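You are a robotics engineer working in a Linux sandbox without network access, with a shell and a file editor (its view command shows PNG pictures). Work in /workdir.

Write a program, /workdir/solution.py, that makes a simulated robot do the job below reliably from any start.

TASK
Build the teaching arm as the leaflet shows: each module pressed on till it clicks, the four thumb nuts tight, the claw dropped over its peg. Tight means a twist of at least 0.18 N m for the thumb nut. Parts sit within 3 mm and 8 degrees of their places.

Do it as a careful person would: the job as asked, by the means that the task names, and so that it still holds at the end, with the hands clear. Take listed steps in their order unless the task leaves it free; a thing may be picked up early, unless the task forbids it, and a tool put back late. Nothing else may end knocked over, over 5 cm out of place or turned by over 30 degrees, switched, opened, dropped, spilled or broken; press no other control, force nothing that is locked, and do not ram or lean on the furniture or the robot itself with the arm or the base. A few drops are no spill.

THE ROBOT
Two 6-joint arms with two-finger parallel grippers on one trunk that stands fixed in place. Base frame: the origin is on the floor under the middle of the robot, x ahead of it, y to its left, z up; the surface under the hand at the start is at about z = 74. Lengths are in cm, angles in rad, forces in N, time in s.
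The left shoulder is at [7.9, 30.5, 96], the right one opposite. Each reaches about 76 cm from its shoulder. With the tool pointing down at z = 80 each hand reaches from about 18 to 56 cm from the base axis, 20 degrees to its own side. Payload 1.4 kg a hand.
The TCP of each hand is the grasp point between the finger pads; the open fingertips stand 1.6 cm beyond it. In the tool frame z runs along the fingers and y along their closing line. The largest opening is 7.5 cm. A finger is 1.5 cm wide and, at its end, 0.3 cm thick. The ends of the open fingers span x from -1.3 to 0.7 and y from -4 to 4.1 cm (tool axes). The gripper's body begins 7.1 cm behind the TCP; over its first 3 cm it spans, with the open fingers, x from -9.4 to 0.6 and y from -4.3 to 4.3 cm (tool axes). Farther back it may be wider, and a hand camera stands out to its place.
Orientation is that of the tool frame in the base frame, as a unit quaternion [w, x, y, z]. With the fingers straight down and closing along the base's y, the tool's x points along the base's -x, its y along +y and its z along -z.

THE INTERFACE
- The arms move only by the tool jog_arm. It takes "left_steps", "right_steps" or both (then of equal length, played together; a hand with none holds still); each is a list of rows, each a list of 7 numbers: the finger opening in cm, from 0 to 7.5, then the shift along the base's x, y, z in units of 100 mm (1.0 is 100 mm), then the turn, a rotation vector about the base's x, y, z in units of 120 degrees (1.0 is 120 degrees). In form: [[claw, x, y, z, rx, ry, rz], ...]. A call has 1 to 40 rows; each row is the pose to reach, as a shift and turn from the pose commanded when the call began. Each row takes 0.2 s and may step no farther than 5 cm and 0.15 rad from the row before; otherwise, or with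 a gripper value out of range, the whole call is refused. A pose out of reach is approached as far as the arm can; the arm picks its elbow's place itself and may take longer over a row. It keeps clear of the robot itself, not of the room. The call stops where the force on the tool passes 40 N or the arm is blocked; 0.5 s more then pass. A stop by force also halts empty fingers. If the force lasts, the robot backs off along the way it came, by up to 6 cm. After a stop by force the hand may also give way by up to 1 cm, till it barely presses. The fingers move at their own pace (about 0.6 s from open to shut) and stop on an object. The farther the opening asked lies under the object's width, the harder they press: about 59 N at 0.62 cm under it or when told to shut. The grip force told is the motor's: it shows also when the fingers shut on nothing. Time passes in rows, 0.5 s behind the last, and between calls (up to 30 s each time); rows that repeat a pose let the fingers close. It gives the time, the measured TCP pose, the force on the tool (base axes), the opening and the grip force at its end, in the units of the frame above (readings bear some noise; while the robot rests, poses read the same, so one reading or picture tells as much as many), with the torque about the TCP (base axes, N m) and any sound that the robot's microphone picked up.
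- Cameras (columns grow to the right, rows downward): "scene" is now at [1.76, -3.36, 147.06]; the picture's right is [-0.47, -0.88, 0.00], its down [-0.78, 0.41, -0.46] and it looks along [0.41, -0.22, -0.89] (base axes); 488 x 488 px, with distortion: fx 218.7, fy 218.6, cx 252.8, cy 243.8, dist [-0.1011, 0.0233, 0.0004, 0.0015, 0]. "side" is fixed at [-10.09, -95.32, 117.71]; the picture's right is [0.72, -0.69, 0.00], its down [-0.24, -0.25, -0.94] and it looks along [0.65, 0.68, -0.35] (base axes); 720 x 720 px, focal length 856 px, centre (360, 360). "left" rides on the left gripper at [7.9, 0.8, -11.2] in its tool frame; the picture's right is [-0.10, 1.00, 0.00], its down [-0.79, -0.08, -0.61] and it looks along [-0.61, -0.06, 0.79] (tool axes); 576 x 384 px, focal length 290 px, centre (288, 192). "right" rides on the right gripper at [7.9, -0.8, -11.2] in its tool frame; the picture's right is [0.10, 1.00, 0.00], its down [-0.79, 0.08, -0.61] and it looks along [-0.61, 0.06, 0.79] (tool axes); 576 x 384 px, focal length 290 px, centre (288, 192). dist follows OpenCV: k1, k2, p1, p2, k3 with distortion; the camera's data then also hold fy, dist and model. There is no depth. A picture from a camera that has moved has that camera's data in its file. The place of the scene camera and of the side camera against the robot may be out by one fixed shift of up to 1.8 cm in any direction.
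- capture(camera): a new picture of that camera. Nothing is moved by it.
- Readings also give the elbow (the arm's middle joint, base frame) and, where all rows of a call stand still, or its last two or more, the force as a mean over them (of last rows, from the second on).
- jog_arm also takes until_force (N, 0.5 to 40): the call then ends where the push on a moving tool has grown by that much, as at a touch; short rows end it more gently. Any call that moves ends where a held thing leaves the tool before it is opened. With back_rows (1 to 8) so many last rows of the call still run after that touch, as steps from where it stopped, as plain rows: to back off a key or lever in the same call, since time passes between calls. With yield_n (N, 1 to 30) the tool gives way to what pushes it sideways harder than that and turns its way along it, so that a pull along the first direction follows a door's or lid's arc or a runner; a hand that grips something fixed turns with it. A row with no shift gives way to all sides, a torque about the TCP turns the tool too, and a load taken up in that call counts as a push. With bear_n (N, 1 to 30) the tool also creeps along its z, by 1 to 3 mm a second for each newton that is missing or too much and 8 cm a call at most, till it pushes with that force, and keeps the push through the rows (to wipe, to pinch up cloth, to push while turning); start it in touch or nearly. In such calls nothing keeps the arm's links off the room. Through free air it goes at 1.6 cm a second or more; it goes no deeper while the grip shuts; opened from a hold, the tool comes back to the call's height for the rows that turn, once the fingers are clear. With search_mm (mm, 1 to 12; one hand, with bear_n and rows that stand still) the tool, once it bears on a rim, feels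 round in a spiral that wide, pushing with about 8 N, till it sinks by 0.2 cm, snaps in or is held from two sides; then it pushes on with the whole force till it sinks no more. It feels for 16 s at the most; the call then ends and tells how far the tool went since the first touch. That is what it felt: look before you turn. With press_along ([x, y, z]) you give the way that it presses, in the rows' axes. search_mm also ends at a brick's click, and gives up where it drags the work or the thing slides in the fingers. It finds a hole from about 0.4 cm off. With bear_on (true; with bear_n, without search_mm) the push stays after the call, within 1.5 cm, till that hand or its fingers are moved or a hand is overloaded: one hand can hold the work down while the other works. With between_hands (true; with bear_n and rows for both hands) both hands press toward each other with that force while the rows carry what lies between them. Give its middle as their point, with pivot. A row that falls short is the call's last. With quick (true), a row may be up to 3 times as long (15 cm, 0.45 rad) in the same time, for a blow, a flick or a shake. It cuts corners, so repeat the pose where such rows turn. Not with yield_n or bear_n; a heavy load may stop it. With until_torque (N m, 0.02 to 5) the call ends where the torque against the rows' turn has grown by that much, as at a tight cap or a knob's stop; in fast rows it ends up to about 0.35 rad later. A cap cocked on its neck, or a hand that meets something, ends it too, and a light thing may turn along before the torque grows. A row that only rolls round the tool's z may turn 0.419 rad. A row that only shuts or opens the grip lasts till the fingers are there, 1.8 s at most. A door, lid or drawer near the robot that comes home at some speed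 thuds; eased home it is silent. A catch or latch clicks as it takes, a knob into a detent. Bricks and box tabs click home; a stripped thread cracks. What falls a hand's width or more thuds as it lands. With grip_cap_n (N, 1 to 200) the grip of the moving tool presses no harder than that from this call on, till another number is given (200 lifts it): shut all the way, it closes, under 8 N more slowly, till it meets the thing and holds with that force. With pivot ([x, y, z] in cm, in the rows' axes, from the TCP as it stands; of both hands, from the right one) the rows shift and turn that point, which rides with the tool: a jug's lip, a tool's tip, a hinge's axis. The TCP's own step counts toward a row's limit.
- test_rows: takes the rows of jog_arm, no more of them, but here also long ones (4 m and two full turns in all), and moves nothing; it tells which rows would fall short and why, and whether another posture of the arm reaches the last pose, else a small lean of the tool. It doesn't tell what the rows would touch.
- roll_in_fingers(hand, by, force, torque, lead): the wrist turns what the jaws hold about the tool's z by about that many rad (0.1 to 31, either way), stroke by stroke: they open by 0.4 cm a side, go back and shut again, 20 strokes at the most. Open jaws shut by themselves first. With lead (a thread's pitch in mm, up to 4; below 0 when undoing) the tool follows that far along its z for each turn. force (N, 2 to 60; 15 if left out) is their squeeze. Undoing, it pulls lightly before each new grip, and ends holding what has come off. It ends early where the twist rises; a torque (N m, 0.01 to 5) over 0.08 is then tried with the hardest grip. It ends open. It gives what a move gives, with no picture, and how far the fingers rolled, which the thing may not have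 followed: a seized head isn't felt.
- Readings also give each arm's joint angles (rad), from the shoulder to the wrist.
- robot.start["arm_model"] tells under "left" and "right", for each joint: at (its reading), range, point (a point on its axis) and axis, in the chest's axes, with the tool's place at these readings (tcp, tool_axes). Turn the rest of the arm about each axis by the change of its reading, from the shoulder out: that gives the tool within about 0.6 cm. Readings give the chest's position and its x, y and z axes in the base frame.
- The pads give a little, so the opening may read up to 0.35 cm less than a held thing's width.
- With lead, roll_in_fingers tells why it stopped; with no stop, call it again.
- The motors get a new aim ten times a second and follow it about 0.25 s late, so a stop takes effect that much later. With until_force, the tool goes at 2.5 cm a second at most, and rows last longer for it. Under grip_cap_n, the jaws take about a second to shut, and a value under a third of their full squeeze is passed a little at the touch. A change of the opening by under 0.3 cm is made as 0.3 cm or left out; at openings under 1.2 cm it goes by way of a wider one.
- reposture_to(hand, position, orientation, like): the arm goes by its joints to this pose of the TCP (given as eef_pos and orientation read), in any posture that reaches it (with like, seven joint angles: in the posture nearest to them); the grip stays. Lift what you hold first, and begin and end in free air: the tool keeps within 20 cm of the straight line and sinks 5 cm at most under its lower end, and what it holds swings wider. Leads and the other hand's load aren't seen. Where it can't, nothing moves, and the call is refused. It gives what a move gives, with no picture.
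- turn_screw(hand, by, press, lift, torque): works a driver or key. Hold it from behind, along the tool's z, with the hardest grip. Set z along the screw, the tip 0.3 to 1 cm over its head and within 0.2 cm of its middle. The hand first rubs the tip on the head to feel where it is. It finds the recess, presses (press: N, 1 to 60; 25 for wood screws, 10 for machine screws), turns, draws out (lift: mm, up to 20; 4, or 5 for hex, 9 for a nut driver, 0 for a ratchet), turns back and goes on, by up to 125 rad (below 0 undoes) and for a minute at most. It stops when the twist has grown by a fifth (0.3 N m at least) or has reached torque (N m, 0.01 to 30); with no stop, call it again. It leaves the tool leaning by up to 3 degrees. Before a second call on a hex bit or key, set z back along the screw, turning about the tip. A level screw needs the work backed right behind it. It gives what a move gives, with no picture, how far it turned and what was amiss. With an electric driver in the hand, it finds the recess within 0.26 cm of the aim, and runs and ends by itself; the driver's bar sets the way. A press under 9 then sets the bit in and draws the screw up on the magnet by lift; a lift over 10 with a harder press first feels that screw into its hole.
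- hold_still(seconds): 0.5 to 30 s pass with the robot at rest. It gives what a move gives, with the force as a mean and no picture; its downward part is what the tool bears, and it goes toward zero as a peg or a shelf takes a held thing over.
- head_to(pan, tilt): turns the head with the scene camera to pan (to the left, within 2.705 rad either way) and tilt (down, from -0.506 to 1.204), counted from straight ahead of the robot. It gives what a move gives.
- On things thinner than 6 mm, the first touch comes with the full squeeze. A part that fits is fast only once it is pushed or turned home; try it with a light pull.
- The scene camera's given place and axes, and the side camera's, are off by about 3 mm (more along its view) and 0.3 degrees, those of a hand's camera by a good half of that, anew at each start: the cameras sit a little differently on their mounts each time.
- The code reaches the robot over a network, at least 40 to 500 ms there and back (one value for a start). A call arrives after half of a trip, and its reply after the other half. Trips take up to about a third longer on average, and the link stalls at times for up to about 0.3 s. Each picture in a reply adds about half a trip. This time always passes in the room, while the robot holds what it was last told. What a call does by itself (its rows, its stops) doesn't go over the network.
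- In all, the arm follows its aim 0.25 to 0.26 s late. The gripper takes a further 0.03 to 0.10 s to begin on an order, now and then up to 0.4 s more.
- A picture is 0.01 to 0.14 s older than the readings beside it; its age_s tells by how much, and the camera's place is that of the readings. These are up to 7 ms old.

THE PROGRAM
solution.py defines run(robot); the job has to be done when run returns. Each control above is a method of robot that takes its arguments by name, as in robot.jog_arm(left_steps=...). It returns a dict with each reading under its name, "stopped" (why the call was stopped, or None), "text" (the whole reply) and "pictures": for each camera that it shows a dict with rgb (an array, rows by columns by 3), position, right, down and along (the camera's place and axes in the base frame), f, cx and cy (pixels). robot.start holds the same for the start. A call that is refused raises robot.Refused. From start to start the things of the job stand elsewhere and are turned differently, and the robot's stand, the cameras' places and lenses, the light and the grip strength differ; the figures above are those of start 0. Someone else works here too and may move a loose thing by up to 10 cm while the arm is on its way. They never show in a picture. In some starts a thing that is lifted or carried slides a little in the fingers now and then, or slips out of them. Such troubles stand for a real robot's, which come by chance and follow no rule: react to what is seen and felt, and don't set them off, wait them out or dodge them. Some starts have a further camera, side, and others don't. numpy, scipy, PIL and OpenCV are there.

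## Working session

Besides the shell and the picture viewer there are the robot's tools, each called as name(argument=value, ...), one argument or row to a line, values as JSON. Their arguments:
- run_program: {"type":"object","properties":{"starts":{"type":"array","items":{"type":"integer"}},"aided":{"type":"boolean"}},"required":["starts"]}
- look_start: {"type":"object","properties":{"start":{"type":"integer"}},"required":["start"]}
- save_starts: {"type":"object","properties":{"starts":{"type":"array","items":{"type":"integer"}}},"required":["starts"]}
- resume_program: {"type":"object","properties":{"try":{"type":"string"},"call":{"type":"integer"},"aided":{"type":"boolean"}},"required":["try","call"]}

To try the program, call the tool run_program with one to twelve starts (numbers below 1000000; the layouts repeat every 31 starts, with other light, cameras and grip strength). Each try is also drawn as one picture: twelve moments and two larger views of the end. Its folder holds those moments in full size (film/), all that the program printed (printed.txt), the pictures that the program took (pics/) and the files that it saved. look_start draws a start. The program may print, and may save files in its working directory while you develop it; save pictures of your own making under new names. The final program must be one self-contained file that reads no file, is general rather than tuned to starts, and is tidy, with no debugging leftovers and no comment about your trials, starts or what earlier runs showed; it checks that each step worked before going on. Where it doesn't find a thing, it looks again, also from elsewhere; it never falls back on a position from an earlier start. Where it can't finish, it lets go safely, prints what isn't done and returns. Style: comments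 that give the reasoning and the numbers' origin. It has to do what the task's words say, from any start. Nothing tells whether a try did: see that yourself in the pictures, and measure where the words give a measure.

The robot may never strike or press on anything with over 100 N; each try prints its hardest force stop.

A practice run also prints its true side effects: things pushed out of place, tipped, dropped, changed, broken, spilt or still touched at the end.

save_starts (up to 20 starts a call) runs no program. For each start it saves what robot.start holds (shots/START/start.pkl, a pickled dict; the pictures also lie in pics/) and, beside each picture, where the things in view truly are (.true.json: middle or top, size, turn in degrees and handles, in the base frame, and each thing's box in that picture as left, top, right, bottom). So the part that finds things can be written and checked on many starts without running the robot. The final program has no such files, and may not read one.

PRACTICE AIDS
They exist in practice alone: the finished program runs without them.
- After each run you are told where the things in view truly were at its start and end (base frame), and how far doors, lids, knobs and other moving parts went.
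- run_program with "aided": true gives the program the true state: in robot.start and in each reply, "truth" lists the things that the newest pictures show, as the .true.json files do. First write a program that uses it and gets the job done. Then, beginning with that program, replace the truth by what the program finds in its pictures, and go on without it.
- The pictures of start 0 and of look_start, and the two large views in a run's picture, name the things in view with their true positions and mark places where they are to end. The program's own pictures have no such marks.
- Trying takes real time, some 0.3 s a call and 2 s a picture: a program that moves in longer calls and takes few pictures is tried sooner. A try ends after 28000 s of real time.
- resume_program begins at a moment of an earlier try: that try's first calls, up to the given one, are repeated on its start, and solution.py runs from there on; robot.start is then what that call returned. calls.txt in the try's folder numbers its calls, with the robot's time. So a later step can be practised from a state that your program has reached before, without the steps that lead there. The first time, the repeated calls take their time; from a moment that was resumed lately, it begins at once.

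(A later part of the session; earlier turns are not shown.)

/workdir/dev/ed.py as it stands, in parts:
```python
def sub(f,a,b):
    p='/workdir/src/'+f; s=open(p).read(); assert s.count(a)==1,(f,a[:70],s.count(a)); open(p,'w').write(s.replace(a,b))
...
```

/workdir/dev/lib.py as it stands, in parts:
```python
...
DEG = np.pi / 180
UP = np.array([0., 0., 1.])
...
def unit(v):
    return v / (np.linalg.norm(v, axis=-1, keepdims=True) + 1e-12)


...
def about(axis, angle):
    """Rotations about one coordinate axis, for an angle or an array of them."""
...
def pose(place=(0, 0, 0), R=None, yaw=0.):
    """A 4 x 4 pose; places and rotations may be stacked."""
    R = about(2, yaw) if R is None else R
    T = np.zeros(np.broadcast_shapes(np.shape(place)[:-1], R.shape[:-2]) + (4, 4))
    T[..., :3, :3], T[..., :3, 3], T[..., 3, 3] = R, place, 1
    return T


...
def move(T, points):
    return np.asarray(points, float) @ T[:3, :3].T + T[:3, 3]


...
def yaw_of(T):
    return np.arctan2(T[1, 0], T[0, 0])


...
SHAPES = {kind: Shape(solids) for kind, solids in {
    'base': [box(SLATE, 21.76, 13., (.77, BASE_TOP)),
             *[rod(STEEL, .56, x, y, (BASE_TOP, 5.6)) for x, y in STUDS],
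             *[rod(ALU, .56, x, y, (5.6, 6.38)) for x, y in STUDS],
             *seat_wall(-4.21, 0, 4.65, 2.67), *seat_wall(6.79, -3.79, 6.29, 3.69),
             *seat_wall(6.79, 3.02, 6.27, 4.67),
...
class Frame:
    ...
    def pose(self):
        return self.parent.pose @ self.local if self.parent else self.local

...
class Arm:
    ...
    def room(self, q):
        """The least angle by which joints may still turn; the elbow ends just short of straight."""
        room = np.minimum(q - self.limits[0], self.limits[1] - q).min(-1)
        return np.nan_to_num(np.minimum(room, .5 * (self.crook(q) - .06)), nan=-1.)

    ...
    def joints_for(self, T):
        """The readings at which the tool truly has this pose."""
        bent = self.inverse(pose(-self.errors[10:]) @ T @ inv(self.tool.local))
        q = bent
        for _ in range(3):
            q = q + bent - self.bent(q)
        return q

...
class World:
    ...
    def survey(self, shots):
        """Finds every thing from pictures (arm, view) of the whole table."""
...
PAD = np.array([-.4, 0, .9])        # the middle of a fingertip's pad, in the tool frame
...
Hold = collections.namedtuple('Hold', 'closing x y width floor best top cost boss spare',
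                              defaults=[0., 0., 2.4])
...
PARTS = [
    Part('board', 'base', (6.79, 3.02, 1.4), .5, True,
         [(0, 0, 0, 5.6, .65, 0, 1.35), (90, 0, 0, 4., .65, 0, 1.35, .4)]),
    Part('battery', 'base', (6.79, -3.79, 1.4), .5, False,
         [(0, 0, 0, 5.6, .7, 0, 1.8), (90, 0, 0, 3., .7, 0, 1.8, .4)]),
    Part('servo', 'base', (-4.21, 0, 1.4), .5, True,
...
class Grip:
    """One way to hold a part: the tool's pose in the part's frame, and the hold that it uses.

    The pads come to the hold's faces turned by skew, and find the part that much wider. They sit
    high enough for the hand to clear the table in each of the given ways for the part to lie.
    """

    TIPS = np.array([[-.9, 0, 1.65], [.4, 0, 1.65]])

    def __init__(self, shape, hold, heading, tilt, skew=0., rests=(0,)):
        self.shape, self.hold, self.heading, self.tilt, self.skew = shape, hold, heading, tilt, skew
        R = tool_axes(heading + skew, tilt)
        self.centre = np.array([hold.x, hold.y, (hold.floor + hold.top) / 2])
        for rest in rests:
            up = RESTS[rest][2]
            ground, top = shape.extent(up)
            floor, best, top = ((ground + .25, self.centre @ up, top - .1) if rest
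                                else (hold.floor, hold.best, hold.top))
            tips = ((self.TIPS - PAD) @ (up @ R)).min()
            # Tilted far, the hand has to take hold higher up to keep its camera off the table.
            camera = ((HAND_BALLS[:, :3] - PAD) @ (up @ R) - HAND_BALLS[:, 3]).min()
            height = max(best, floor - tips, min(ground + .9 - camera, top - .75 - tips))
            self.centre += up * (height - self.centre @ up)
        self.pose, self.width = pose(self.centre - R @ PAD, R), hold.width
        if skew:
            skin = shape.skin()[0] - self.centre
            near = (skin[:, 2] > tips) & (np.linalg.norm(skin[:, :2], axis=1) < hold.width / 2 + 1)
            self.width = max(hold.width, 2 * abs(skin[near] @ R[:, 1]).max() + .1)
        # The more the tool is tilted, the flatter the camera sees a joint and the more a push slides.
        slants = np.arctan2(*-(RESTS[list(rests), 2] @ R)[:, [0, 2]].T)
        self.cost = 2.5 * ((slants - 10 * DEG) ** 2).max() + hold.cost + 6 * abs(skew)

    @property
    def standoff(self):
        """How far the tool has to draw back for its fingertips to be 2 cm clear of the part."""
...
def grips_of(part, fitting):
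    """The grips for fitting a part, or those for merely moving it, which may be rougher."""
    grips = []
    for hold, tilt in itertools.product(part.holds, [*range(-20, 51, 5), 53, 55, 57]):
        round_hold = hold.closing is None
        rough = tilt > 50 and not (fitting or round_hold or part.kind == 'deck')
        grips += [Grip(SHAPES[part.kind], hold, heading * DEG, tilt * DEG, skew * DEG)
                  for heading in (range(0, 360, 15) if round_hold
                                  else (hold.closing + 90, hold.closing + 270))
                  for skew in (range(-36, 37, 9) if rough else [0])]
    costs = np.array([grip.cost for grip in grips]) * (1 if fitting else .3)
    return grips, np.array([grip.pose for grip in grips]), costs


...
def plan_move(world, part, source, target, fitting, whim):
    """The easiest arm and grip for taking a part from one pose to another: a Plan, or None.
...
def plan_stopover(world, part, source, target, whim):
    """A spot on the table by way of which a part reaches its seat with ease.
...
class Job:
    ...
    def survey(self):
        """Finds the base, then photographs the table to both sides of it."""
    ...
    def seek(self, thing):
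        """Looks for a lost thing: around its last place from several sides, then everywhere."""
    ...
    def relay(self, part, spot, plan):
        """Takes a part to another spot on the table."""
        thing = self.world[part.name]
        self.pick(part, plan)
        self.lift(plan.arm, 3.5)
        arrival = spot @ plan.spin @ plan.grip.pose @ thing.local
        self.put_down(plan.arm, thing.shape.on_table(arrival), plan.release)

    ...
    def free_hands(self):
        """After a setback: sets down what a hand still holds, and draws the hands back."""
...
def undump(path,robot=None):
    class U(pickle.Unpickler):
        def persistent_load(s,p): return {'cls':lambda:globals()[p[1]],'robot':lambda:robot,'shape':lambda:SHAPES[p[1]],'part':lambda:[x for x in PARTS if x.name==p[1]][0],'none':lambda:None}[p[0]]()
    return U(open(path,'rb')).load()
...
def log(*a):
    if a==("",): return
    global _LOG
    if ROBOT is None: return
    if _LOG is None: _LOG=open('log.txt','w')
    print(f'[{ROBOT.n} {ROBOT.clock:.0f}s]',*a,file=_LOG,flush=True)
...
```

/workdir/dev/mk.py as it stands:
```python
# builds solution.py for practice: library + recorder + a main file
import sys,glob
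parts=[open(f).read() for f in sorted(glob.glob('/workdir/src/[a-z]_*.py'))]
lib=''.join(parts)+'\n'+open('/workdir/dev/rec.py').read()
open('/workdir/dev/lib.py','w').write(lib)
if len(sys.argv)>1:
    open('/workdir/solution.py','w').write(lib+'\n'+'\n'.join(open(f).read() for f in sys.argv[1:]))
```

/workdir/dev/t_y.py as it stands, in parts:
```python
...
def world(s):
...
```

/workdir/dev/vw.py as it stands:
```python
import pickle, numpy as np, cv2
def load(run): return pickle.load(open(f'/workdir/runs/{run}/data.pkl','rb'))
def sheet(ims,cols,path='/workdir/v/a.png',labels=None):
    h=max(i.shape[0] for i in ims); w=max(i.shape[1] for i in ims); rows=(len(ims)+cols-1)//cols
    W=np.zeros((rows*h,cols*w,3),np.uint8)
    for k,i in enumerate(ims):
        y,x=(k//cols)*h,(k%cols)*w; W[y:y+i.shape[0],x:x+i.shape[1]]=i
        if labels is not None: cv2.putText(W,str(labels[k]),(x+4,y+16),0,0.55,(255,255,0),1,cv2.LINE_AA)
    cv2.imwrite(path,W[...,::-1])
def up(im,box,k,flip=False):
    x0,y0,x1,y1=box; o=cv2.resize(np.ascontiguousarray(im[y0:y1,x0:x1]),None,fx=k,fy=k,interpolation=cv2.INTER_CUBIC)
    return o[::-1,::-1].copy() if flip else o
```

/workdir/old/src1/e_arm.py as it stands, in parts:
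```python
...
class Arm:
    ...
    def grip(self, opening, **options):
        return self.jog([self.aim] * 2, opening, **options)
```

```bash
cd /workdir; cat src/f_world.py
```

```text
# ---------------------------------------------------------------- finding and following things

TRAY_SLOTS = {f'{kind} {n + 1}': pose((7.5 - 5 * n, y, TRAY_TOP))
              for kind, y in (('spacer', 2.8), ('nut', -2.8)) for n in range(4)}
# Large and many-coloured things are sought first, so that small ones can't be seen in them.
SOUGHT = ['base', 'leaflet', 'tray', 'deck', 'board', 'battery', 'radio', 'disc', 'forearm',
          'upper', 'claw', 'shoulder', 'servo', 'elbow', 'head']
PLATEAUS = {'tray': TRAY_TOP, 'stand': STAND_TOP, 'base': BASE_TOP, 'deck': .55}
# The kit is laid out with its x to the robot's right, give or take 45 degrees.
LAID_OUT = about(2, np.arange(-145, -30, 11) * DEG)
ALL_ROUND = about(2, np.arange(0, 360, 12) * DEG)
HALF_TURN = pose(yaw=np.pi)
FLAT_STEPS = [0, 1, 5]          # the ways in which a thing can move on a level surface
# The leaflet is found by its foot, with a strip of table before it.
LEAFLET_FOOT = Shape(Shape([box(WHITE, (0, 9), 41.5, (-.2, 0))]).placed(
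    pose(R=about(1, -LEAFLET_SLOPE))) + [box(TABLE, (-2.5, 0), 41.5, (0, .1))])
# The share of a thing's expected edges that shows when it is where it is thought to be is
# about 0.8, and under 0.4 when it is not.
SURE, LIKELY, ASTRAY = .6, .5, .45


def best_pose(evidence, shape, poses, spread, rounds=5, views=1):
    """The best of the poses in the given pictures, bettered by ever smaller random steps.

    spread gives the steps' axes and sizes, a row for each. Returns a merit (1: the whole shape
    shows in its own colours, in that many views at least) and the pose.
    """
    def score(poses, thinning=1):
        return sum(np.array(e.score(shape, poses, thinning)) for e in evidence)

    if len(poses) > 100:
        rough = np.concatenate([score(poses[i:i + 500], 5)[0] for i in range(0, len(poses), 500)])
        poses = poses[np.argsort(-rough)[:100]]
    chance, middle = np.random.default_rng(0), pose(shape.middle)
    for size in .65 ** np.arange(rounds + 1):
        scores = score(poses)
        best, (gain, shown, whole) = poses[scores[0].argmax()], scores[:, scores[0].argmax()]
        steps = size * chance.normal(size=(40, len(spread))) @ spread
        steps[0] = 0
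        poses = np.array([nudged(best @ middle, step) for step in steps]) @ inv(middle)
    return gain / 3 / max(shown, .8 * views * whole / len(evidence)), best


class World:
    """The arms and the things on the table, kept up to date from hand-camera pictures."""

    def __init__(self, robot):
        self.kalman = Filter()
        self.arms = [Arm(robot, side, self.kalman) for side in ('right', 'left')]
        self.things = {name: Thing(self.kalman, name)
                       for name in SOUGHT + ['stand'] + list(TRAY_SLOTS)}
        for name, slot in TRAY_SLOTS.items():
            self[name].rest_on(self['tray'], slot, spread6(.04, .02, .5, 0))
        self['stand'].rest_on(self['deck'], pose(-UP * STAND_TOP), spread6(.05, 0, 0, 1))

    def __getitem__(self, name):
        return self.things[name]

    def known(self, but=()):
        return [t for t in self.things.values() if t.known and t not in but]

    def family(self, thing):
        """The thing and all that stands on it."""
        return [t for t in self.things.values()
                if t is thing or t.found and thing in t.chain() and t.name != 'stand']

    def ground(self, places):
        """The height of the level surface under each place."""
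        level = np.full(len(places), TABLE_Z)
        for thing in self.known():
            if thing.name in PLATEAUS:
                inside = (abs(move(inv(thing.pose), places)[:, :2]) < thing.shape.high[:2]).all(1)
                level[inside] = np.maximum(level[inside], thing.pose[2, 3] + PLATEAUS[thing.name])
        return level

    # ---- following

    def study(self, arm, view):
        """Updates all from a picture; returns how well it bears out each thing that it shows."""
        things = [t for t in self.known() if t.name not in ('leaflet', 'stand')]
        supports = {}
        while True:
            others = self.known(but=things)
            step, drop, edges = fit_edges(self.kalman, view, arm.camera, things, lambda: [
                (t.shape, t.pose) for t in others] + arm.hand_items())
            clear = {t: e.support() for t, e in edges.items() if e.trust.sum() > 8}
            supports.update(clear)
            astray = [t for t in clear if clear[t] < ASTRAY]
            if not astray:
                self.kalman.settle(drop)
                self.edges = edges; snap(self, arm, view, supports)     #DEV
                return supports
            self.kalman.shift(-step)
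            things = [t for t in things if t not in astray]

    def shown(self, thing, supports):
        return max(supports.get(t, 0) for t in self.family(thing))

    def confirm(self, arm, view, supports, thing):
        """Makes sure that the picture shows the thing, and what it stands on, where they are."""
        for doubted in dict.fromkeys([thing.chain()[-1], thing]):
            if self.shown(doubted, supports) >= SURE:
                continue
            if self.relock(arm, view, doubted) or self.find(arm, view, doubted):
                supports = self.study(arm, view)
            elif self.shown(doubted, supports) < LIKELY:
                doubted.found = False
                raise Setback(f'the {doubted.name} is not where it was')
        for stray, support in supports.items():
            near = np.linalg.norm(stray.pose[:3, 3] - arm.tool.pose[:3, 3]) < 25
            if support < .25 and near and stray.parent is None and stray is not thing:
                self.find(arm, view, stray)

    def follow_held(self, arm, view):
        """As study, allowing that the thing in the hand has slid along the pads."""
        thing, before = arm.held, self.kalman.save()
        supports = self.study(arm, view)
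        if supports.get(thing, 0) < max(SURE, .88 * thing.support):
            steady = self.kalman.save()
            self.kalman.restore(before)
            slide = np.array([.4, .03, .4, DEG, 10 * DEG, DEG])
            self.kalman.loosen(thing, slide)
            slid = self.study(arm, view)
            if slid.get(thing, 0) < ASTRAY and self.relock(arm, view, thing, 2 * slide):
                slid = self.study(arm, view)
            if slid.get(thing, 0) > max(SURE - .05, supports.get(thing, 0) + .04):
                log('   SLID', fmt(step_between(before[1][self.kalman.members.index(thing)]['local'], thing.local)), supports.get(thing), slid[thing])   #DEV
                supports = slid
            else:
                self.kalman.restore(steady)
        thing.support = supports.get(thing, 0)
        return supports

    # ---- searching

    def evidence(self, arm, view, but=()):
        return Evidence(view, arm.camera.pose,
                        [(t.shape, t.pose) for t in self.known(but)] + arm.hand_items())

    def whole_shape(self, thing):
        family = self.family(thing)
        if len(family) == 1:
            return thing.shape
        return Shape([solid for t in family for solid in t.shape.placed(inv(thing.pose) @ t.pose)])

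    def may_lie_at(self, spots):
        """Whether spots are within an arm's 76 cm, and not at the leaflet with its white margin."""
        reach = np.min([np.linalg.norm((spots - arm.foot)[:, :2], axis=1) for arm in self.arms], 0)
        free = (reach < 77) & (spots[:, 0] > 20)
        if self['leaflet'].known:
            x, y, _ = move(inv(self['leaflet'].pose), spots).T
            free &= (x < 0) | (abs(y) > 23)
        return free

    def search(self, thing, evidence, turns, levels, near=None):
        """Where the thing shows best in the pictures, lying on one of the levels; and how well."""
        shape = self.whole_shape(thing)
        cell = .3 + .06 * shape.radius
        poses, spots_at = [], {}
        for R, level in itertools.product(turns, levels):
            height = round(level + np.ptp(shape.extent(R[2])) / 2, 2)
            if (level, height) not in spots_at:
                spots = np.vstack([e.spots(shape, height) for e in evidence])[:, :2]
                spots = cell * np.unique((spots / cell).round(), axis=0)
                spots = np.c_[spots, np.full(len(spots), height)]
                keep = self.may_lie_at(spots)
                if near is not None:
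                    keep &= np.linalg.norm((spots - near)[:, :2], axis=1) < 2.5
                if thing.name not in PLATEAUS:
                    keep &= abs(self.ground(spots) - level) < .1
                spots_at[level, height] = spots[keep]
            poses.append(pose(spots_at[level, height] - R @ shape.middle, R))
        poses = np.concatenate(poses)
        if not len(poses):
            return 0, None
        return best_pose(evidence, shape, poses, np.diag(spread6(.6 * cell, 0, 0, 6))[FLAT_STEPS])

    def relock(self, arm, view, thing, spread=None):
        """Catches a thing that is a little farther off than its edges can be followed."""
        spread = spread6(1, .3 if thing.parent else 0, 0, 8) if spread is None else spread
        saved, shape = self.kalman.save(), self.whole_shape(thing)
        axes = thing.parent.pose[:3, :3] if thing.parent else np.eye(3)
        steps = np.diag(np.hypot(spread, spread6(0, .3, 0, 0))) @ np.kron(np.eye(2), axes.T)
        poses = np.array([nudged(thing.pose, step)
                          for step in np.random.default_rng(0).normal(size=(400, 6)) @ steps])
        _, T = best_pose([self.evidence(arm, view, self.family(thing))], shape, poses, steps / 2)
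        seen = inv(arm.camera.pose) @ T
        self.kalman.loosen(thing, spread)
        if thing is not arm.held:
            self.kalman.loosen(arm, .1 * np.array(arm.ERROR_SPREAD))
        thing.found = True
        thing.insist(arm.camera, seen, [.2, .2, .6] + [4 * DEG] * 3)
        return self.accept(arm, view, thing, saved, SURE)

    def find(self, arm, view, thing, rests=(0,), least=SURE, close_ups=()):
        """Searches the picture for a thing that has been moved and lies in one of these ways.

        Given the evidence of close-ups, it searches these, and only around the thing's last place.
        """
        saved, last = self.kalman.save(), thing.pose
        thing.found = False
        shape, evidence = self.whole_shape(thing), close_ups or [self.evidence(arm, view)]
        near = move(last, shape.middle) if close_ups else None
        levels = [TABLE_Z] + [t.pose[2, 3] + PLATEAUS[t.name] for t in self.known()
                              if t.name in PLATEAUS and thing.name not in ('base', 'tray')]
        if thing.name == 'deck':
            levels = [TABLE_Z, TABLE_Z + STAND_TOP]
        finds = []
        for rest in rests:
            merit, T = self.search(thing, evidence, ALL_ROUND @ RESTS[rest], levels, near)
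            if merit > .2:
                # Most parts look the same after half a turn: take the lesser turn then.
                pair = np.array([T, T @ pose(shape.middle) @ HALF_TURN @ pose(-shape.middle)])
                gains = sum(e.score(shape, pair)[0] for e in evidence)
                lesser = (pair[:, :3, :3] * last[:3, :3]).sum((1, 2)).argmax()
                # Where two ways to lie look alike, upright is the likelier.
                finds.append((gains[0] * (.96 if rest else 1),
                              pair[lesser if gains[1] > .93 * gains[0] else 0]))
        log('   find', thing.name, [(rest_of(T), round(float(g), 1)) for g, T in finds])   #DEV
        for _, T in sorted(finds, key=lambda find: -find[0])[:2]:
            # Toppled, or on another thing, it may well be propped up on something.
            level = lean_of(T) < .1 and T[2, 3] < TABLE_Z + .1
            thing.rest_on(None, T, spread6(1, .05, .5, 6) if level else spread6(1, .4, 5, 6))
            if self.accept(arm, view, thing, saved, least):
                return True
        self.kalman.restore(saved)
        return False

    def accept(self, arm, view, thing, saved, least):
        """Keeps a guess at a thing's place if the picture's edges bear it out."""
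        support = self.shown(thing, self.study(arm, view))
        log('   guess', thing.name, round(float(support), 2), thing.pose[:3, 3], rest_of(thing.pose), round(yaw_of(thing.pose) / DEG))   #DEV
        if support < least:
            self.kalman.restore(saved)
        return support >= least

    def read_peg(self, arm, view, disc):
        """Only its small peg shows how the round disc is turned, so that takes a near picture."""
        to_camera = inv(arm.camera.pose)
        poses, fits = disc.pose @ pose(yaw=np.arange(-90, 90, 4) * DEG), []
        for T in to_camera @ poses:
            edges = Edges(view, [(DISC_PEG, T), (DISC_BODY, T)], 0, to_camera @ pose(UP * TABLE_Z), 3)
            if edges.count:
                edges.system(T, .7)
            fits.append(edges.support() if edges.count else 0)
        T = poses[np.argmax(np.roll(fits, -1) + 2 * np.array(fits) + np.roll(fits, 1))]
        if T[1, 0] > 0:
            T = T @ HALF_TURN
        log('   peg', round(yaw_of(disc.pose) / DEG), round(yaw_of(T) / DEG))   #DEV
        if abs(step_between(disc.pose, T)[5]) > 4.5 * DEG:
            disc.rest_on(None, T, spread6(.2, .05, .5, 5))
            self.study(arm, view)

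    # ---- the first look round

    @staticmethod
    def take_tint(arm, views):
        """Takes the table's colour from the pictures' top rows, which show little else."""
        tint = np.median(np.vstack([view.features[:100:3, ::3] for view in views]), (0, 1))
        arm.table_tint = arm.table_tint + tint
        for view in views:
            view.features -= tint

    def sight_base(self, arm, view):
        arm.recall(view)
        base = self['base']
        return self.search(base, [self.evidence(arm, view, but=[base])], LAID_OUT, [TABLE_Z])

    def survey(self, shots):
        """Finds every thing from pictures (arm, view) of the whole table."""
        base, lying = self['base'], spread6(1, .02, .1, 6)
        # The base's known shape first tells each arm how far off its readings are.
        for arm in self.arms:
            views = [view for owner, view in shots if owner is arm]
            self.take_tint(arm, views)
            finds = [self.sight_base(arm, view) for view in views]
            order = np.argsort([-merit for merit, _ in finds])
            merit, T = finds[order[0]]
            log('base merits', arm.side, np.array([m for m, _ in finds]))   #DEV
            if merit > .15:
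                arm.recall(views[order[0]])
                seen = inv(arm.camera.pose) @ T
                if not base.known:
                    base.rest_on(None, T, spread6(10, .02, .1, 60))
                base.insist(arm.camera, seen, [.6, .6, 2.] + [6 * DEG] * 3)
                for k in order:
                    arm.recall(views[k])
                    self.study(arm, views[k])
        evidence = []
        for arm, view in shots:
            arm.recall(view)
            evidence.append(self.evidence(arm, view))
        for name in SOUGHT[1:]:
            thing = self[name]
            if name == 'leaflet':
                # It stands behind the base, facing the robot.
                poses = np.array([pose(base.pose[:3, 3] + [x, y, 0], yaw=yaw * DEG)
                                  for x in range(10, 34, 2) for y in range(-15, 16, 3)
                                  for yaw in (-8, 0, 8)])
                finds = [(1, best_pose(evidence, LEAFLET_FOOT, poses,
                                       np.diag(lying)[FLAT_STEPS])[1])]
            else:
                level = TABLE_Z + (STAND_TOP if name == 'deck' else 0)
                finds = [self.search(thing, [e], LAID_OUT, [level]) for e in evidence]
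                # A look-alike seldom shows at the same spot from elsewhere.
                finds = [best_pose(evidence, self.whole_shape(thing), T[None],
                                   np.diag(lying)[FLAT_STEPS] / 2, rounds=2, views=2)
                         for merit, T in finds if merit > .2]
            merit, T = max(finds, key=lambda find: find[0], default=(0, None))
            thing.merit = round(float(merit), 2)   #DEV
            if merit > 0:
                before = self.known()
                thing.rest_on(None, T, lying)
                for e in evidence:
                    e.explain([(t.shape, t.pose) for t in self.known(but=before)])
        for arm, view in shots:
            arm.recall(view)
            for thing, support in self.study(arm, view).items():
                thing.support = max(thing.support, support)
        log('survey', {n: (getattr(self[n], 'merit', 0), round(float(self[n].support), 2)) for n in SOUGHT})   #DEV
        for name in SOUGHT[2:]:
            self[name].found &= self[name].support > ASTRAY
```

```bash
cd /workdir; cat src/e_arm.py; ls runs/030_start172/*.pkl | tail -5
```

```text
# ---------------------------------------------------------------- the arms

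JOINTS = [0, 1, 3, 4, 5, 6]                 # the third of the seven readings is a dummy
DOWN = np.diag([-1., 1., -1.])              # the tool pointing down, closing along y
WIDEST = 7.5
ROW_UNITS = np.array([10.] * 3 + [120 * DEG] * 3)

# A finger's sections along the tool's z: (z, x from, x to, thickness), from the hand pictures.
FINGER_SECTIONS = [(1.65, -.8, .25, .28), (-1., -2.8, .5, .72), (-5., -5.6, .4, 2.55),
                   (-7.1, -7.5, .4, 2.7)]


def finger_section(side, z, x0, x1, thickness):
    return [(x, side * y, z) for x in (x0, x1) for y in (0, thickness)]


FINGERS = {side: [Wedge(finger_section(side, *a), finger_section(side, *b))
                  for a, b in zip(FINGER_SECTIONS, FINGER_SECTIONS[1:])] for side in SIDES}
PALM = Shape([box(FINGER, (-9.4, .6), 13., (-9., -6.))])


def tool_axes(heading, tilt):
    """Fingers down, then swung by tilt about their closing line toward the heading."""
    return about(2, heading) @ about(1, -np.asarray(tilt, float)) @ DOWN


class Setback(Exception):
    """A step went wrong in a way that a fresh attempt may mend; blame: by the way it was tried."""

    def __init__(self, reason, blame=True):
        super().__init__(reason)
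        self.blame = blame


class Stopped(Setback):
    """The robot ended a move early."""


class Arm:
    """Kinematics and reading errors of one arm, and the moves that it makes.

    Joint angles are kept in one convention for both arms: swing, shoulder, elbow, wrist pitch,
    wrist yaw and roll, the last two being zero with the tool in the arm's plane.
    """

    # The readings' errors: six joint offsets, the sag of four joints under weight, and a shift.
    ERROR_SPREAD = [.035] * 6 + [.035] * 4 + [.5] * 3
    # What that model leaves over, and the joint travel (rad) after which it is a new draw.
    SLACK, SLACK_TRAVEL = np.array([.07] * 3 + [.25 * DEG] * 3), .6
    # Friction makes each joint stop about this far short of its command.
    STICTION = np.array([.1, .17, .17, .5, .33, .33]) * DEG
    # N m per rad between a joint's command and the link that it drives.
    STIFFNESS = np.array([300., 300., 300., 20., 20., 20.])
    # This near to straight, the elbow may turn only so far a row: if it goes faster, the hand is
    # up to 3 cm from where it reads for a second or two.
    STRETCHED, STRETCHED_STEP = .48, 1.6 * DEG

    def __init__(self, robot, side, kalman):
        self.robot, self.side, self.kalman = robot, side, kalman
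        model = robot.start['arm_model'][side]
        chest = np.array(robot.start['chest position'])
        points, axes = np.array(model['point'])[JOINTS] + chest, np.array(model['axis'])[JOINTS]
        tool = pose(chest + model['tcp'], nearest_rotation(np.array(model['tool_axes']).T))
        outward = unit((points[1] - points[0]) * [1, 1, 0])
        self.signs = np.sign([axes[0, 2], 1, 1, 1, -axes[4] @ outward, axes[5] @ tool[:3, 2]])
        self.zero = np.array([0, 0, 0, 0, np.pi / 2, 0])
        limits = self.signs * (np.array(model['range'])[JOINTS].T - self.zero)
        self.limits = np.sort(limits, 0)
        q = self.signs * (np.array(model['at'])[JOINTS] - self.zero)
        # Links as complex numbers (up + i outward), each for a joint angle of zero.
        wrist = points[4] + axes[4] * ((points[5] - points[4]) @ axes[4])
        chain = np.vstack([points[:4], wrist])
        self.links = (np.diff(chain @ UP + 1j * chain @ outward)
                      * np.exp(-1j * np.r_[0, np.cumsum(q[1:4])]))
        self.foot, self.grip_offset = points[0], (tool[:3, 3] - wrist) @ tool[:3, :3]

        self.q, self.aim = q, q
        self.opening = self.gap = WIDEST
        self.errors = np.zeros(len(self.ERROR_SPREAD))
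        kalman.enrol(self, self.ERROR_SPREAD)
        self.tool = Frame(kalman, self, np.eye(4), self.SLACK)
        self.table_tint = np.zeros(3, 'f4')
        view = View(robot.start['pictures'][side], self.table_tint)
        self.reported_mount = inv(tool) @ view.reported
        self.camera = Frame(kalman, self.tool, self.reported_mount, [.15] * 3 + [.3 * DEG] * 3)
        self.held, self.clicks = None, 0
        self.drag, self.offset = np.zeros(6), np.zeros(6)

    # ---- kinematics

    def skeleton(self, q):
        """Tool poses, and the places of foot, shoulder, elbow, wrist and wrist centre."""
        q = np.asarray(q)
        pitch = np.concatenate([0 * q[..., :1], np.cumsum(q[..., 1:4], -1)], -1)
        plane = np.cumsum(self.links * np.exp(1j * pitch), -1)
        plane = np.concatenate([0 * plane[..., :1], plane], -1)[..., None]
        swing = about(2, q[..., 0])
        joints = self.foot + plane.real * UP + plane.imag * swing[..., None, :, 0]
        R = (swing @ about(1, pitch[..., 3] - np.pi) @ about(0, -q[..., 4])
             @ about(2, -q[..., 5]) @ DOWN)
        return pose(joints[..., 4, :] + R @ self.grip_offset, R), joints

    def forward(self, q):
        return self.skeleton(q)[0]

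    def inverse(self, T):
        """Elbow-up joint angles for poses as the motors read them; NaN where out of reach."""
        wrist = T[..., :3, 3] - T[..., :3, :3] @ self.grip_offset - self.foot
        swing = np.arctan2(wrist[..., 1], wrist[..., 0])
        M = about(2, -swing) @ T[..., :3, :3] @ DOWN
        pitch = np.arctan2(M[..., 0, 2], M[..., 2, 2]) + np.pi
        yaw = np.arcsin(np.clip(M[..., 1, 2], -1, 1))
        roll = -np.arctan2(M[..., 1, 0], M[..., 1, 1])
        column, upper, fore, hand = self.links
        reach = (wrist[..., 2] + 1j * np.hypot(wrist[..., 0], wrist[..., 1])
                 - column - hand * np.exp(1j * pitch))
        cosine = (abs(reach) ** 2 - abs(upper) ** 2 - abs(fore) ** 2) / (2 * abs(upper * fore))
        elbow = np.arccos(np.where(abs(cosine) < 1, cosine, np.nan)) - np.angle(fore / upper)
        shoulder = np.angle(reach) - np.angle(upper + fore * np.exp(1j * elbow))
        return np.stack([swing, shoulder, elbow, pitch - shoulder - elbow, yaw, roll], -1)

    def room(self, q):
        """The least angle by which joints may still turn; the elbow ends just short of straight."""
        room = np.minimum(q - self.limits[0], self.limits[1] - q).min(-1)
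        return np.nan_to_num(np.minimum(room, .5 * (self.crook(q) - .06)), nan=-1.)

    def crook(self, q):
        """How far the elbow is from straight."""
        return q[..., 2] + np.angle(self.links[2] / self.links[1])

    def jacobian(self, q):
        T, joints = self.skeleton(q)
        swing = about(2, q[0])
        yaw_axis = -(swing @ about(1, q[1:4].sum() - np.pi))[:, 0]
        axes = np.array([UP, swing[:, 1], swing[:, 1], swing[:, 1], yaw_axis, T[:3, 2]])
        return np.vstack([np.cross(axes, T[:3, 3] - joints[[0, 1, 2, 3, 4, 4]]).T, axes.T])

    def sag(self, q):
        """The pattern of the weight's torque on the shoulder, elbow and two wrist joints."""
        T, joints = self.skeleton(q)
        hand = T[..., :3, :] @ [-4.4, 0, -14., 1]
        places = np.concatenate([joints, hand[..., None, :]], -2) @ about(2, q[..., 0])
        _, shoulder, elbow, wrist, _, hand = np.moveaxis(places[..., 0], -1, 0)
        sideways = (places[..., 5, 1] - places[..., 4, 1]) * -np.cos(q[..., 1:4].sum(-1))
        return np.stack([hand + elbow + .7 * wrist - 2.7 * shoulder,
                         hand + .7 * wrist - 1.7 * elbow, hand - wrist, sideways], -1) / 50

    def bent(self, q):
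        bent = q + self.errors[:6]
        bent[..., 1:5] += self.sag(q) * self.errors[6:10]
        return bent

    def true_pose(self, q):
        return pose(self.errors[10:]) @ self.forward(self.bent(np.asarray(q)))

    def joints_for(self, T):
        """The readings at which the tool truly has this pose."""
        bent = self.inverse(pose(-self.errors[10:]) @ T @ inv(self.tool.local))
        q = bent
        for _ in range(3):
            q = q + bent - self.bent(q)
        return q

    # ---- the filter's side

    @property
    def pose(self):
        return self.true_pose(self.q)

    def locate(self):
        slopes = np.zeros((6, len(self.kalman.cov)))
        J = self.jacobian(self.bent(self.q))
        slopes[:, self.index] = np.c_[J, J[:, 1:5] * self.sag(self.q), np.eye(6)[:, :3]]
        return self.pose, slopes

    def shift(self, step):
        self.errors = self.errors + step

    def unsettle(self, keep):
        self.kalman.fade(self.tool, keep, self.SLACK)
        self.tool.local = nudged(np.eye(4), keep * step_between(np.eye(4), self.tool.local))

    def arrive(self, T):
        """Takes in a new reading of the tool's pose."""
        q = self.inverse(T)
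        if np.isfinite(q).all():
            self.unsettle(.9 * np.exp(-np.abs(q - self.q).sum() / self.SLACK_TRAVEL))
            self.q = q

    def read(self, reply):
        q = self.signs * (np.array(reply[self.side + '_joint angles'])[JOINTS] - self.zero)
        self.arrive(pose(reply[self.side + '_eef_pos'], self.forward(q)[:3, :3]))
        self.gap, self.squeeze = reply[self.side + '_finger_gap'], reply[self.side + '_finger_force']
        self.force = np.array(reply[self.side + '_force'])
        self.torque = np.array(reply[self.side + '_ft_torque'])

    def listen(self, reply):
        heard = str(reply.get('heard'))
        self.clicks += 'snap' in heard or 'click' in heard
        if reply.get('heard') or reply.get('stopped'): log('   HEARD', heard, reply.get('stopped'))   #DEV
        return reply

    def capture(self):
        reply = self.listen(self.robot.capture(camera=self.side))
        view = View(reply['pictures'][self.side], self.table_tint)
        view.n = getattr(self.robot, 'n', 0)   #DEV
        self.recall(view)
        return view

    def recall(self, view):
        """Takes the arm to stand as it did for this picture."""
        self.arrive(view.reported @ inv(self.reported_mount))

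    def hand_items(self):
        T = self.tool.pose
        return [(wedge, T @ pose((0, side * self.gap / 2, 0)))
                for side in SIDES for wedge in FINGERS[side]] + [(PALM, T)]

    # ---- moving

    def jog(self, path, openings=None, **manner):
        """Plays joint angles row by row; the rows count from the last command."""
        openings = np.broadcast_to(self.opening if openings is None else openings, len(path))
        path = np.clip(path, self.limits[0] + .02, self.limits[1] - .02)
        stride = 13. if manner.get('quick') else 4.5
        rows = [(q, float(opening)) for a, b, opening in zip([self.aim, *path], path, openings)
                for q in self.between(a, b, stride)]
        start = self.forward(self.aim)
        steps = [[opening, *(step_between(start, self.forward(q)) / ROW_UNITS).tolist()]
                 for q, opening in rows[:40]]
        reply = self.listen(self.robot.jog_arm(**{self.side + '_steps': steps}, **manner))
        self.read(reply)
        # A row that falls short ends the call as a stop does, with the command at the reading.
        stop = reply['stopped'] or re.search('out of reach.*|$', reply['text'])[0]
        done = int(re.search(r'row (\d+)|$', stop)[1] or len(steps))
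        self.aim, self.opening = rows[done - 1]
        if stop:
            self.aim, self.offset = self.q, np.zeros(6)
            # Opening a grip that is wound up counts as falling short, but only in angle.
            if 'short by 0.0 cm' not in stop:
                raise Stopped(stop)
        if rows[done:]:
            self.jog(*zip(*rows[done:]), **manner)

    def between(self, start, end, stride):
        """Joint angles from start (left out) to end, the tool making at most this stride."""
        poses = self.forward(np.linspace(start, end, 5))
        steps = np.array([step_between(a, b) for a, b in zip(poses, poses[1:])])
        count = 4 * max(np.linalg.norm(steps[:, :3], axis=1).max() / stride,
                        np.linalg.norm(steps[:, 3:], axis=1).max() / (.032 * stride))
        if min(self.crook(start), self.crook(end)) < self.STRETCHED:
            count = max(count, abs(end[2] - start[2]) / self.STRETCHED_STEP)
        return list(np.linspace(start, end, max(1, int(np.ceil(count))) + 1)[1:])

    def line(self, waypoints, stride, start=None):
        """Tool poses along straight lines through the waypoints."""
        poses = [self.tool.pose if start is None else start]
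        for T in waypoints:
            origin, step = poses[-1], step_between(poses[-1], T)
            count = int(max(np.linalg.norm(step[:3]) / stride, np.linalg.norm(step[3:]) / .09)) + 1
            poses += [nudged(origin, step * (k + 1) / count) for k in range(count)]
        return poses[1:]

    def rows_for(self, poses, friction=1.):
        """Commands that lead the tool through the poses, allowing for each joint's friction."""
        path = self.joints_for(np.array(poses))
        if not np.isfinite(path).all():
            raise Setback('the arm cannot reach that far')
        rows, most = [], friction * self.STICTION
        for before, q in zip(np.vstack([self.q, path]), path):
            self.drag = np.clip(self.drag + 4 * (q - before), -most, most)
            rows.append(q + self.drag + self.offset)
        return rows

    def give(self, force, point):
        """How far beyond its place each joint is to be sent to push with this force at a point.

        The wrist is far softer than the arm, so a command that merely lies below a tilted tool
        would push along the fingers and shove the work aside.
        """
        lever = point - self.tool.pose[:3, 3]
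        return self.jacobian(self.q).T @ np.r_[force, np.cross(lever, force)] / 100 / self.STIFFNESS

    def steer(self, *waypoints, stride=1., free=True, friction=1.):
        """Straight moves; where they end free of any touch, they show what commands are off by."""
        rows = self.rows_for(self.line(waypoints, stride), friction)
        self.jog(rows + rows[-1:])
        if free:
            self.offset = self.aim - self.q - self.drag
runs/030_start172/j657_uppr.pkl
runs/030_start172/j675_elbw.pkl
runs/030_start172/j694_form.pkl
runs/030_start172/j720_head.pkl
runs/030_start172/j86_rado.pkl
```

```bash
cd /workdir/dev; cat > t_h.py <<'E'
from tools import *
import lib
class R: 
    n=0
    class Refused(Exception): pass
lib.log=lambda *a:None
for run in sys.argv[1:]:
    job=undump(glob.glob(f'/workdir/runs/{run}/j*head.pkl')[0],R()); w=job.world; arm=w.arms[1]; th=w['head']
    print(run,th.pose[:3,3],round(yaw_of(th.pose)/DEG),'foot',arm.foot,'err',arm.errors)
    part=[p for p in PARTS if p.name=='head'][0]
    hold=Hold(0, .24, 0, 2.7, .4, 1.6, 2.2, .4, .5)
    for tilt in (50,53,55,57):
        for skew in (0,9,18,27):
            g=Grip(SHAPES['head'],hold,90*DEG,tilt*DEG,skew*DEG)
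            T=th.pose@g.pose
            # how far short can it reach
            out=[]
            for h in (-.5,0,3.5):
                ds=np.arange(-2,4,.05)
                way=unit(T[:3,2]*[1,1,0])
                qs=arm.joints_for(pose(-ds[:,None]*way+UP*h)@T)
                out.append([round(ds[np.argmax(arm.room(qs)>r)],2) for r in (0,.05)])
            print(tilt,skew,g.centre,np.array(out).tolist())
E
python t_h.py 030_start172
```

```text
030_start172 [76.58 27.04 74.02] -121 foot [ 6.02 29.99 91.9 ] err [-0.03  0.   -0.01 -0.06 -0.01  0.03  0.    0.01  0.03  0.03 -0.19  0.16  0.34]
50 0 [0.24 0.   1.6 ] [[3.2, 3.35], [3.15, 3.35], [3.25, 3.4]]
50 9 [0.24 0.   1.6 ] [[1.7, 1.85], [1.7, 1.85], [1.7, 1.85]]
50 18 [0.24 0.   1.6 ] [[0.9, 1.05], [0.9, 1.05], [0.9, 1.05]]
50 27 [0.24 0.   1.6 ] [[0.65, 0.8], [0.6, 0.75], [0.65, 0.75]]
53 0 [0.24 0.   1.6 ] [[2.15, 2.35], [2.15, 2.3], [2.1, 2.3]]
53 9 [0.24 0.   1.6 ] [[0.7, 0.9], [0.7, 0.85], [0.65, 0.8]]
53 18 [0.24 0.   1.6 ] [[0.0, 0.15], [-0.05, 0.1], [-0.1, 0.05]]
53 27 [0.24 0.   1.6 ] [[-0.3, -0.15], [-0.3, -0.2], [-0.35, -0.25]]
55 0 [0.24 0.   2.09] [[1.45, 1.65], [1.45, 1.6], [1.4, 1.6]]
55 9 [0.24 0.   2.09] [[0.1, 0.25], [0.05, 0.2], [0.0, 0.15]]
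55 18 [0.24 0.   2.09] [[-0.65, -0.5], [-0.65, -0.55], [-0.75, -0.6]]
55 27 [0.24 0.   2.09] [[-0.9, -0.75], [-0.95, -0.8], [-1.0, -0.85]]
57 0 [0.24 0.   2.53] [[0.8, 1.0], [0.8, 0.95], [0.75, 0.9]]
57 9 [0.24 0.   2.53] [[-0.55, -0.4], [-0.55, -0.4], [-0.65, -0.5]]
57 18 [0.24 0.   2.53] [[-1.25, -1.1], [-1.25, -1.1], [-1.35, -1.2]]
57 27 [0.24 0.   2.53] [[-1.5, -1.35], [-1.55, -1.4], [-1.6, -1.45]]
```

```bash
cd /workdir/dev; cat > e3.py <<'E'
from ed import *
g='/workdir/src/g_plan.py'
sub(g,'''    The pads come to the hold's faces turned by skew, and find the part that much wider. They sit
    high enough for the hand to clear the table in each of the given ways for the part to lie.
''','''    The pads come to the hold's faces turned by skew, and find the part that much wider; they may
    stop short of its middle. They sit high enough for the hand to clear the table in each of the
    given ways for the part to lie.
''')
sub(g,'''skew=0., rests=(0,)):''','''skew=0., short=0., rests=(0,)):''')
sub(g,'''            height = max(best, floor - tips, min(ground + .9 - camera, top - .75 - tips))
            self.centre += up * (height - self.centre @ up)
        self.pose, self.width = pose(self.centre - R @ PAD, R), hold.width
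''','''            height = max(best, floor - tips)
            shallow = max(0, min(ground + .9 - camera, top - .75 - tips) - height)
            self.centre += up * (height + shallow - self.centre @ up)
        self.pose = pose(self.centre - R @ PAD - short * about(2, heading + skew)[:, 0], R)
        self.width = hold.width
''')
sub(g,'''        self.cost = 2.5 * ((slants - 10 * DEG) ** 2).max() + hold.cost + 6 * abs(skew)
''','''        self.cost = 2.5 * ((slants - 10 * DEG) ** 2).max() + hold.cost + 6 * abs(skew)
        # A part that is caught askew by its top corners alone springs out of the fingers.
        self.cost += 4 * short + (10 if skew else 2) * shallow
''')
sub(g,'''        grips += [Grip(SHAPES[part.kind], hold, heading * DEG, tilt * DEG, skew * DEG)
''','''        grips += [Grip(SHAPES[part.kind], hold, heading * DEG, tilt * DEG, skew * DEG, short)
''')
sub(g,'''                  for skew in (range(-36, 37, 9) if rough else [0])]''','''                  for skew in (range(-36, 37, 9) if rough else [0])
                  for short in ((0, .45) if rough else [0])]''')
E
cat ed.py; python e3.py
cat > m_far.py <<'E'
@guarded
def run(robot):
    job=Job(robot); job.survey(); world=job.world
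    seats={'base':world['base'].pose}
    for part in PARTS: seats[part.name]=seats[part.host]@part.seat
    for part in PARTS:
        if part.kind not in ('head','elbow','claw','deck','forearm','upper','shoulder'): continue
        thing=world[part.name]
        for attempt in range(3):
            try:
                if attempt: job.free_hands()
                while not thing.known: job.seek(thing)
                plan=plan_move(world,part,thing.pose,seats[part.name],True,job.whim)
                cost=plan.cost if plan else np.inf
                stop=cost>1.6 and plan_stopover(world,part,thing.pose,seats[part.name],job.whim)
                if not stop or stop[0]+1.2>cost or stop[2].grip.tilt<49*DEG: break
                _,spot,plan=stop; g=plan.grip
                note=(part.name,plan.arm.side,round(g.heading/DEG),round(g.tilt/DEG),round(g.skew/DEG),'z %.2f'%g.centre[2],'cost %.1f'%g.cost)
                log('===== stopover',*note)
                job.relay(part,spot,plan); print(*note,'ok gap',job.gap); break
            except Setback as s:
                print(part.name,'SETBACK',s); log('SETBACK',s)
E
python mk.py m_far.py
cat > t_h2.py <<'E'
from tools import *
import lib
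class R: 
    n=0
    class Refused(Exception): pass
lib.log=lambda *a:None
for f in sys.argv[1:]:
    run,nm=f.split(':')
    job=undump(glob.glob(f'/workdir/runs/{run}/j*{nm[:3]+nm[-1]}.pkl')[0],R()); w=job.world; th=w[nm]
    part=[p for p in PARTS if p.name==nm][0]; t=time.time()
    s=plan_stopover(w,part,th.pose,w[part.host].pose@part.seat,job.whim)
    g=s[2].grip; print(run,nm,s[2].arm.side,round(g.heading/DEG),round(g.tilt/DEG),round(g.skew/DEG),g.centre,'short',round(float(np.linalg.norm(move(g.pose,PAD)-g.centre)),2),round(s[2].cost,2),round(time.time()-t,1))
E
grep -h "stopover" ../runs/030*/log.txt ../runs/028*/log.txt | awk '$8>50' | cut -c1-100; grep -l "stopover.* 5[3-7] " ../runs/030*/log.txt ../runs/028*/log.txt; python t_h2.py 030_start172:head 028_start141:head
```

```text
def sub(f,a,b):
    p='/workdir/src/'+f; s=open(p).read(); assert s.count(a)==1,(f,a[:70],s.count(a)); open(p,'w').write(s.replace(a,b))
def cut(f,a,z,b):
    """replace from the start of a up to (not including) z"""
    p='/workdir/src/'+f; s=open(p).read(); assert s.count(a)==1,(f,a[:70],s.count(a)); i=s.index(a); j=s.index(z,i+len(a)); open(p,'w').write(s[:i]+b+s[j:])
[703 1316s] ===== stopover head left 360 53 9 cost 3.3 -> 0.9 [ 36.88 -12.99]
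[791 1390s] ===== stopover claw right 90 55 0 cost 2.1 -> 0.8 [31.   14.63]
[737 1272s] ===== stopover elbow left 90 55 -18 cost inf -> 1.0 [ 33.   -20.18]
[792 1375s] ===== stopover head left 90 55 -18 cost inf -> 1.2 [37.12  7.94]
[796 1637s] ===== stopover elbow left 90 57 27 cost inf -> 1.3 [ 45.   -21.39]
[720 1284s] ===== stopover head left 90 57 18 cost inf -> 2.1 [ 41.21 -23.4 ]
[727 1302s] ===== stopover head left 90 57 18 cost inf -> 2.3 [37.21 -7.4 ]
[701 1342s] ===== stopover claw right 90 53 27 cost inf -> 1.0 [ 57.  -24.3]
[893 1659s] ===== stopover head left 90 57 18 cost inf -> 2.0 [ 37.21 -11.25]
[900 1679s] ===== stopover head left 90 57 27 cost inf -> 2.1 [41.21 -7.25]
[902 1682s] ===== stopover head left 90 57 9 cost inf -> 2.5 [ 37.21 -19.25]
[689 1271s] ===== stopover claw right 90 53 27 cost inf -> 1.1 [ 53.   -24.21]
../runs/030_start156/log.txt
../runs/030_start162/log.txt
../runs/030_start164/log.txt
../runs/030_start171/log.txt
../runs/030_start172/log.txt
../runs/030_start181/log.txt
../runs/028_start141/log.txt
../runs/028_start150/log.txt
030_start172 head left 90 57 18 [0.24 0.   2.53] short 0.0 1.84 0.3
028_start141 head left 90 57 18 [0.24 0.   2.53] short 0.0 1.88 0.2Traceback (most recent call last):
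  File "/workdir/dev/e3.py", line 3, in <module>
    sub(g,'''    The pads come to the hold's faces turned by skew, and find the part that much wider. They sit
    ~~~^^^^^^^^^^^^^^^^^^^^^^^^^^^^^^^^^^^^^^^^^^^^^^^^^^^^^^^^^^^^^^^^^^^^^^^^^^^^^^^^^^^^^^^^^^^^^^^^^^^^^^^
        high enough for the hand to clear the table in each of the given ways for the part to lie.
        ^^^^^^^^^^^^^^^^^^^^^^^^^^^^^^^^^^^^^^^^^^^^^^^^^^^^^^^^^^^^^^^^^^^^^^^^^^^^^^^^^^^^^^^^^^
    ...<2 lines>...
        given ways for the part to lie.
        ^^^^^^^^^^^^^^^^^^^^^^^^^^^^^^^
    ''')
    ^^^^
  File "/workdir/dev/ed.py", line 2, in sub
    p='/workdir/src/'+f; s=open(p).read(); assert s.count(a)==1,(f,a[:70],s.count(a)); open(p,'w').write(s.replace(a,b))
                           ~~~~^^^
FileNotFoundError: [Errno 2] No such file or directory: '/workdir/src//workdir/src/g_plan.py'
```

```bash
cd /workdir/dev; sed -i "s#g='/workdir/src/g_plan.py'#g='g_plan.py'#" e3.py; python e3.py; python mk.py m_far.py; python t_h2.py 030_start172:head 028_start141:head 030_start156:head 030_start162:claw 030_start164:elbow 030_start164:head 030_start171:elbow 030_start181:claw
```

```text
030_start172 head left 90 53 27 [0.24 0.   1.6 ] short 0.45 2.86 0.2
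028_start141 head left 90 53 27 [0.24 0.   1.6 ] short 0.45 2.93 0.2
030_start156 head left 90 50 0 [0.24 0.   1.6 ] short 0.0 1.16 0.2
030_start162 claw right 90 55 0 [0.   0.   2.34] short 0.0 0.6 0.2
030_start164 elbow left 90 53 -18 [0.   0.   1.57] short 0.0 1.44 0.4
030_start164 head left 90 53 -18 [0.24 0.   1.6 ] short 0.0 1.65 0.2
030_start171 elbow left 90 53 27 [0.   0.   1.57] short 0.0 2.08 0.2
030_start181 claw right 90 53 27 [0.   0.   2.34] short 0.0 1.47 0.4
```

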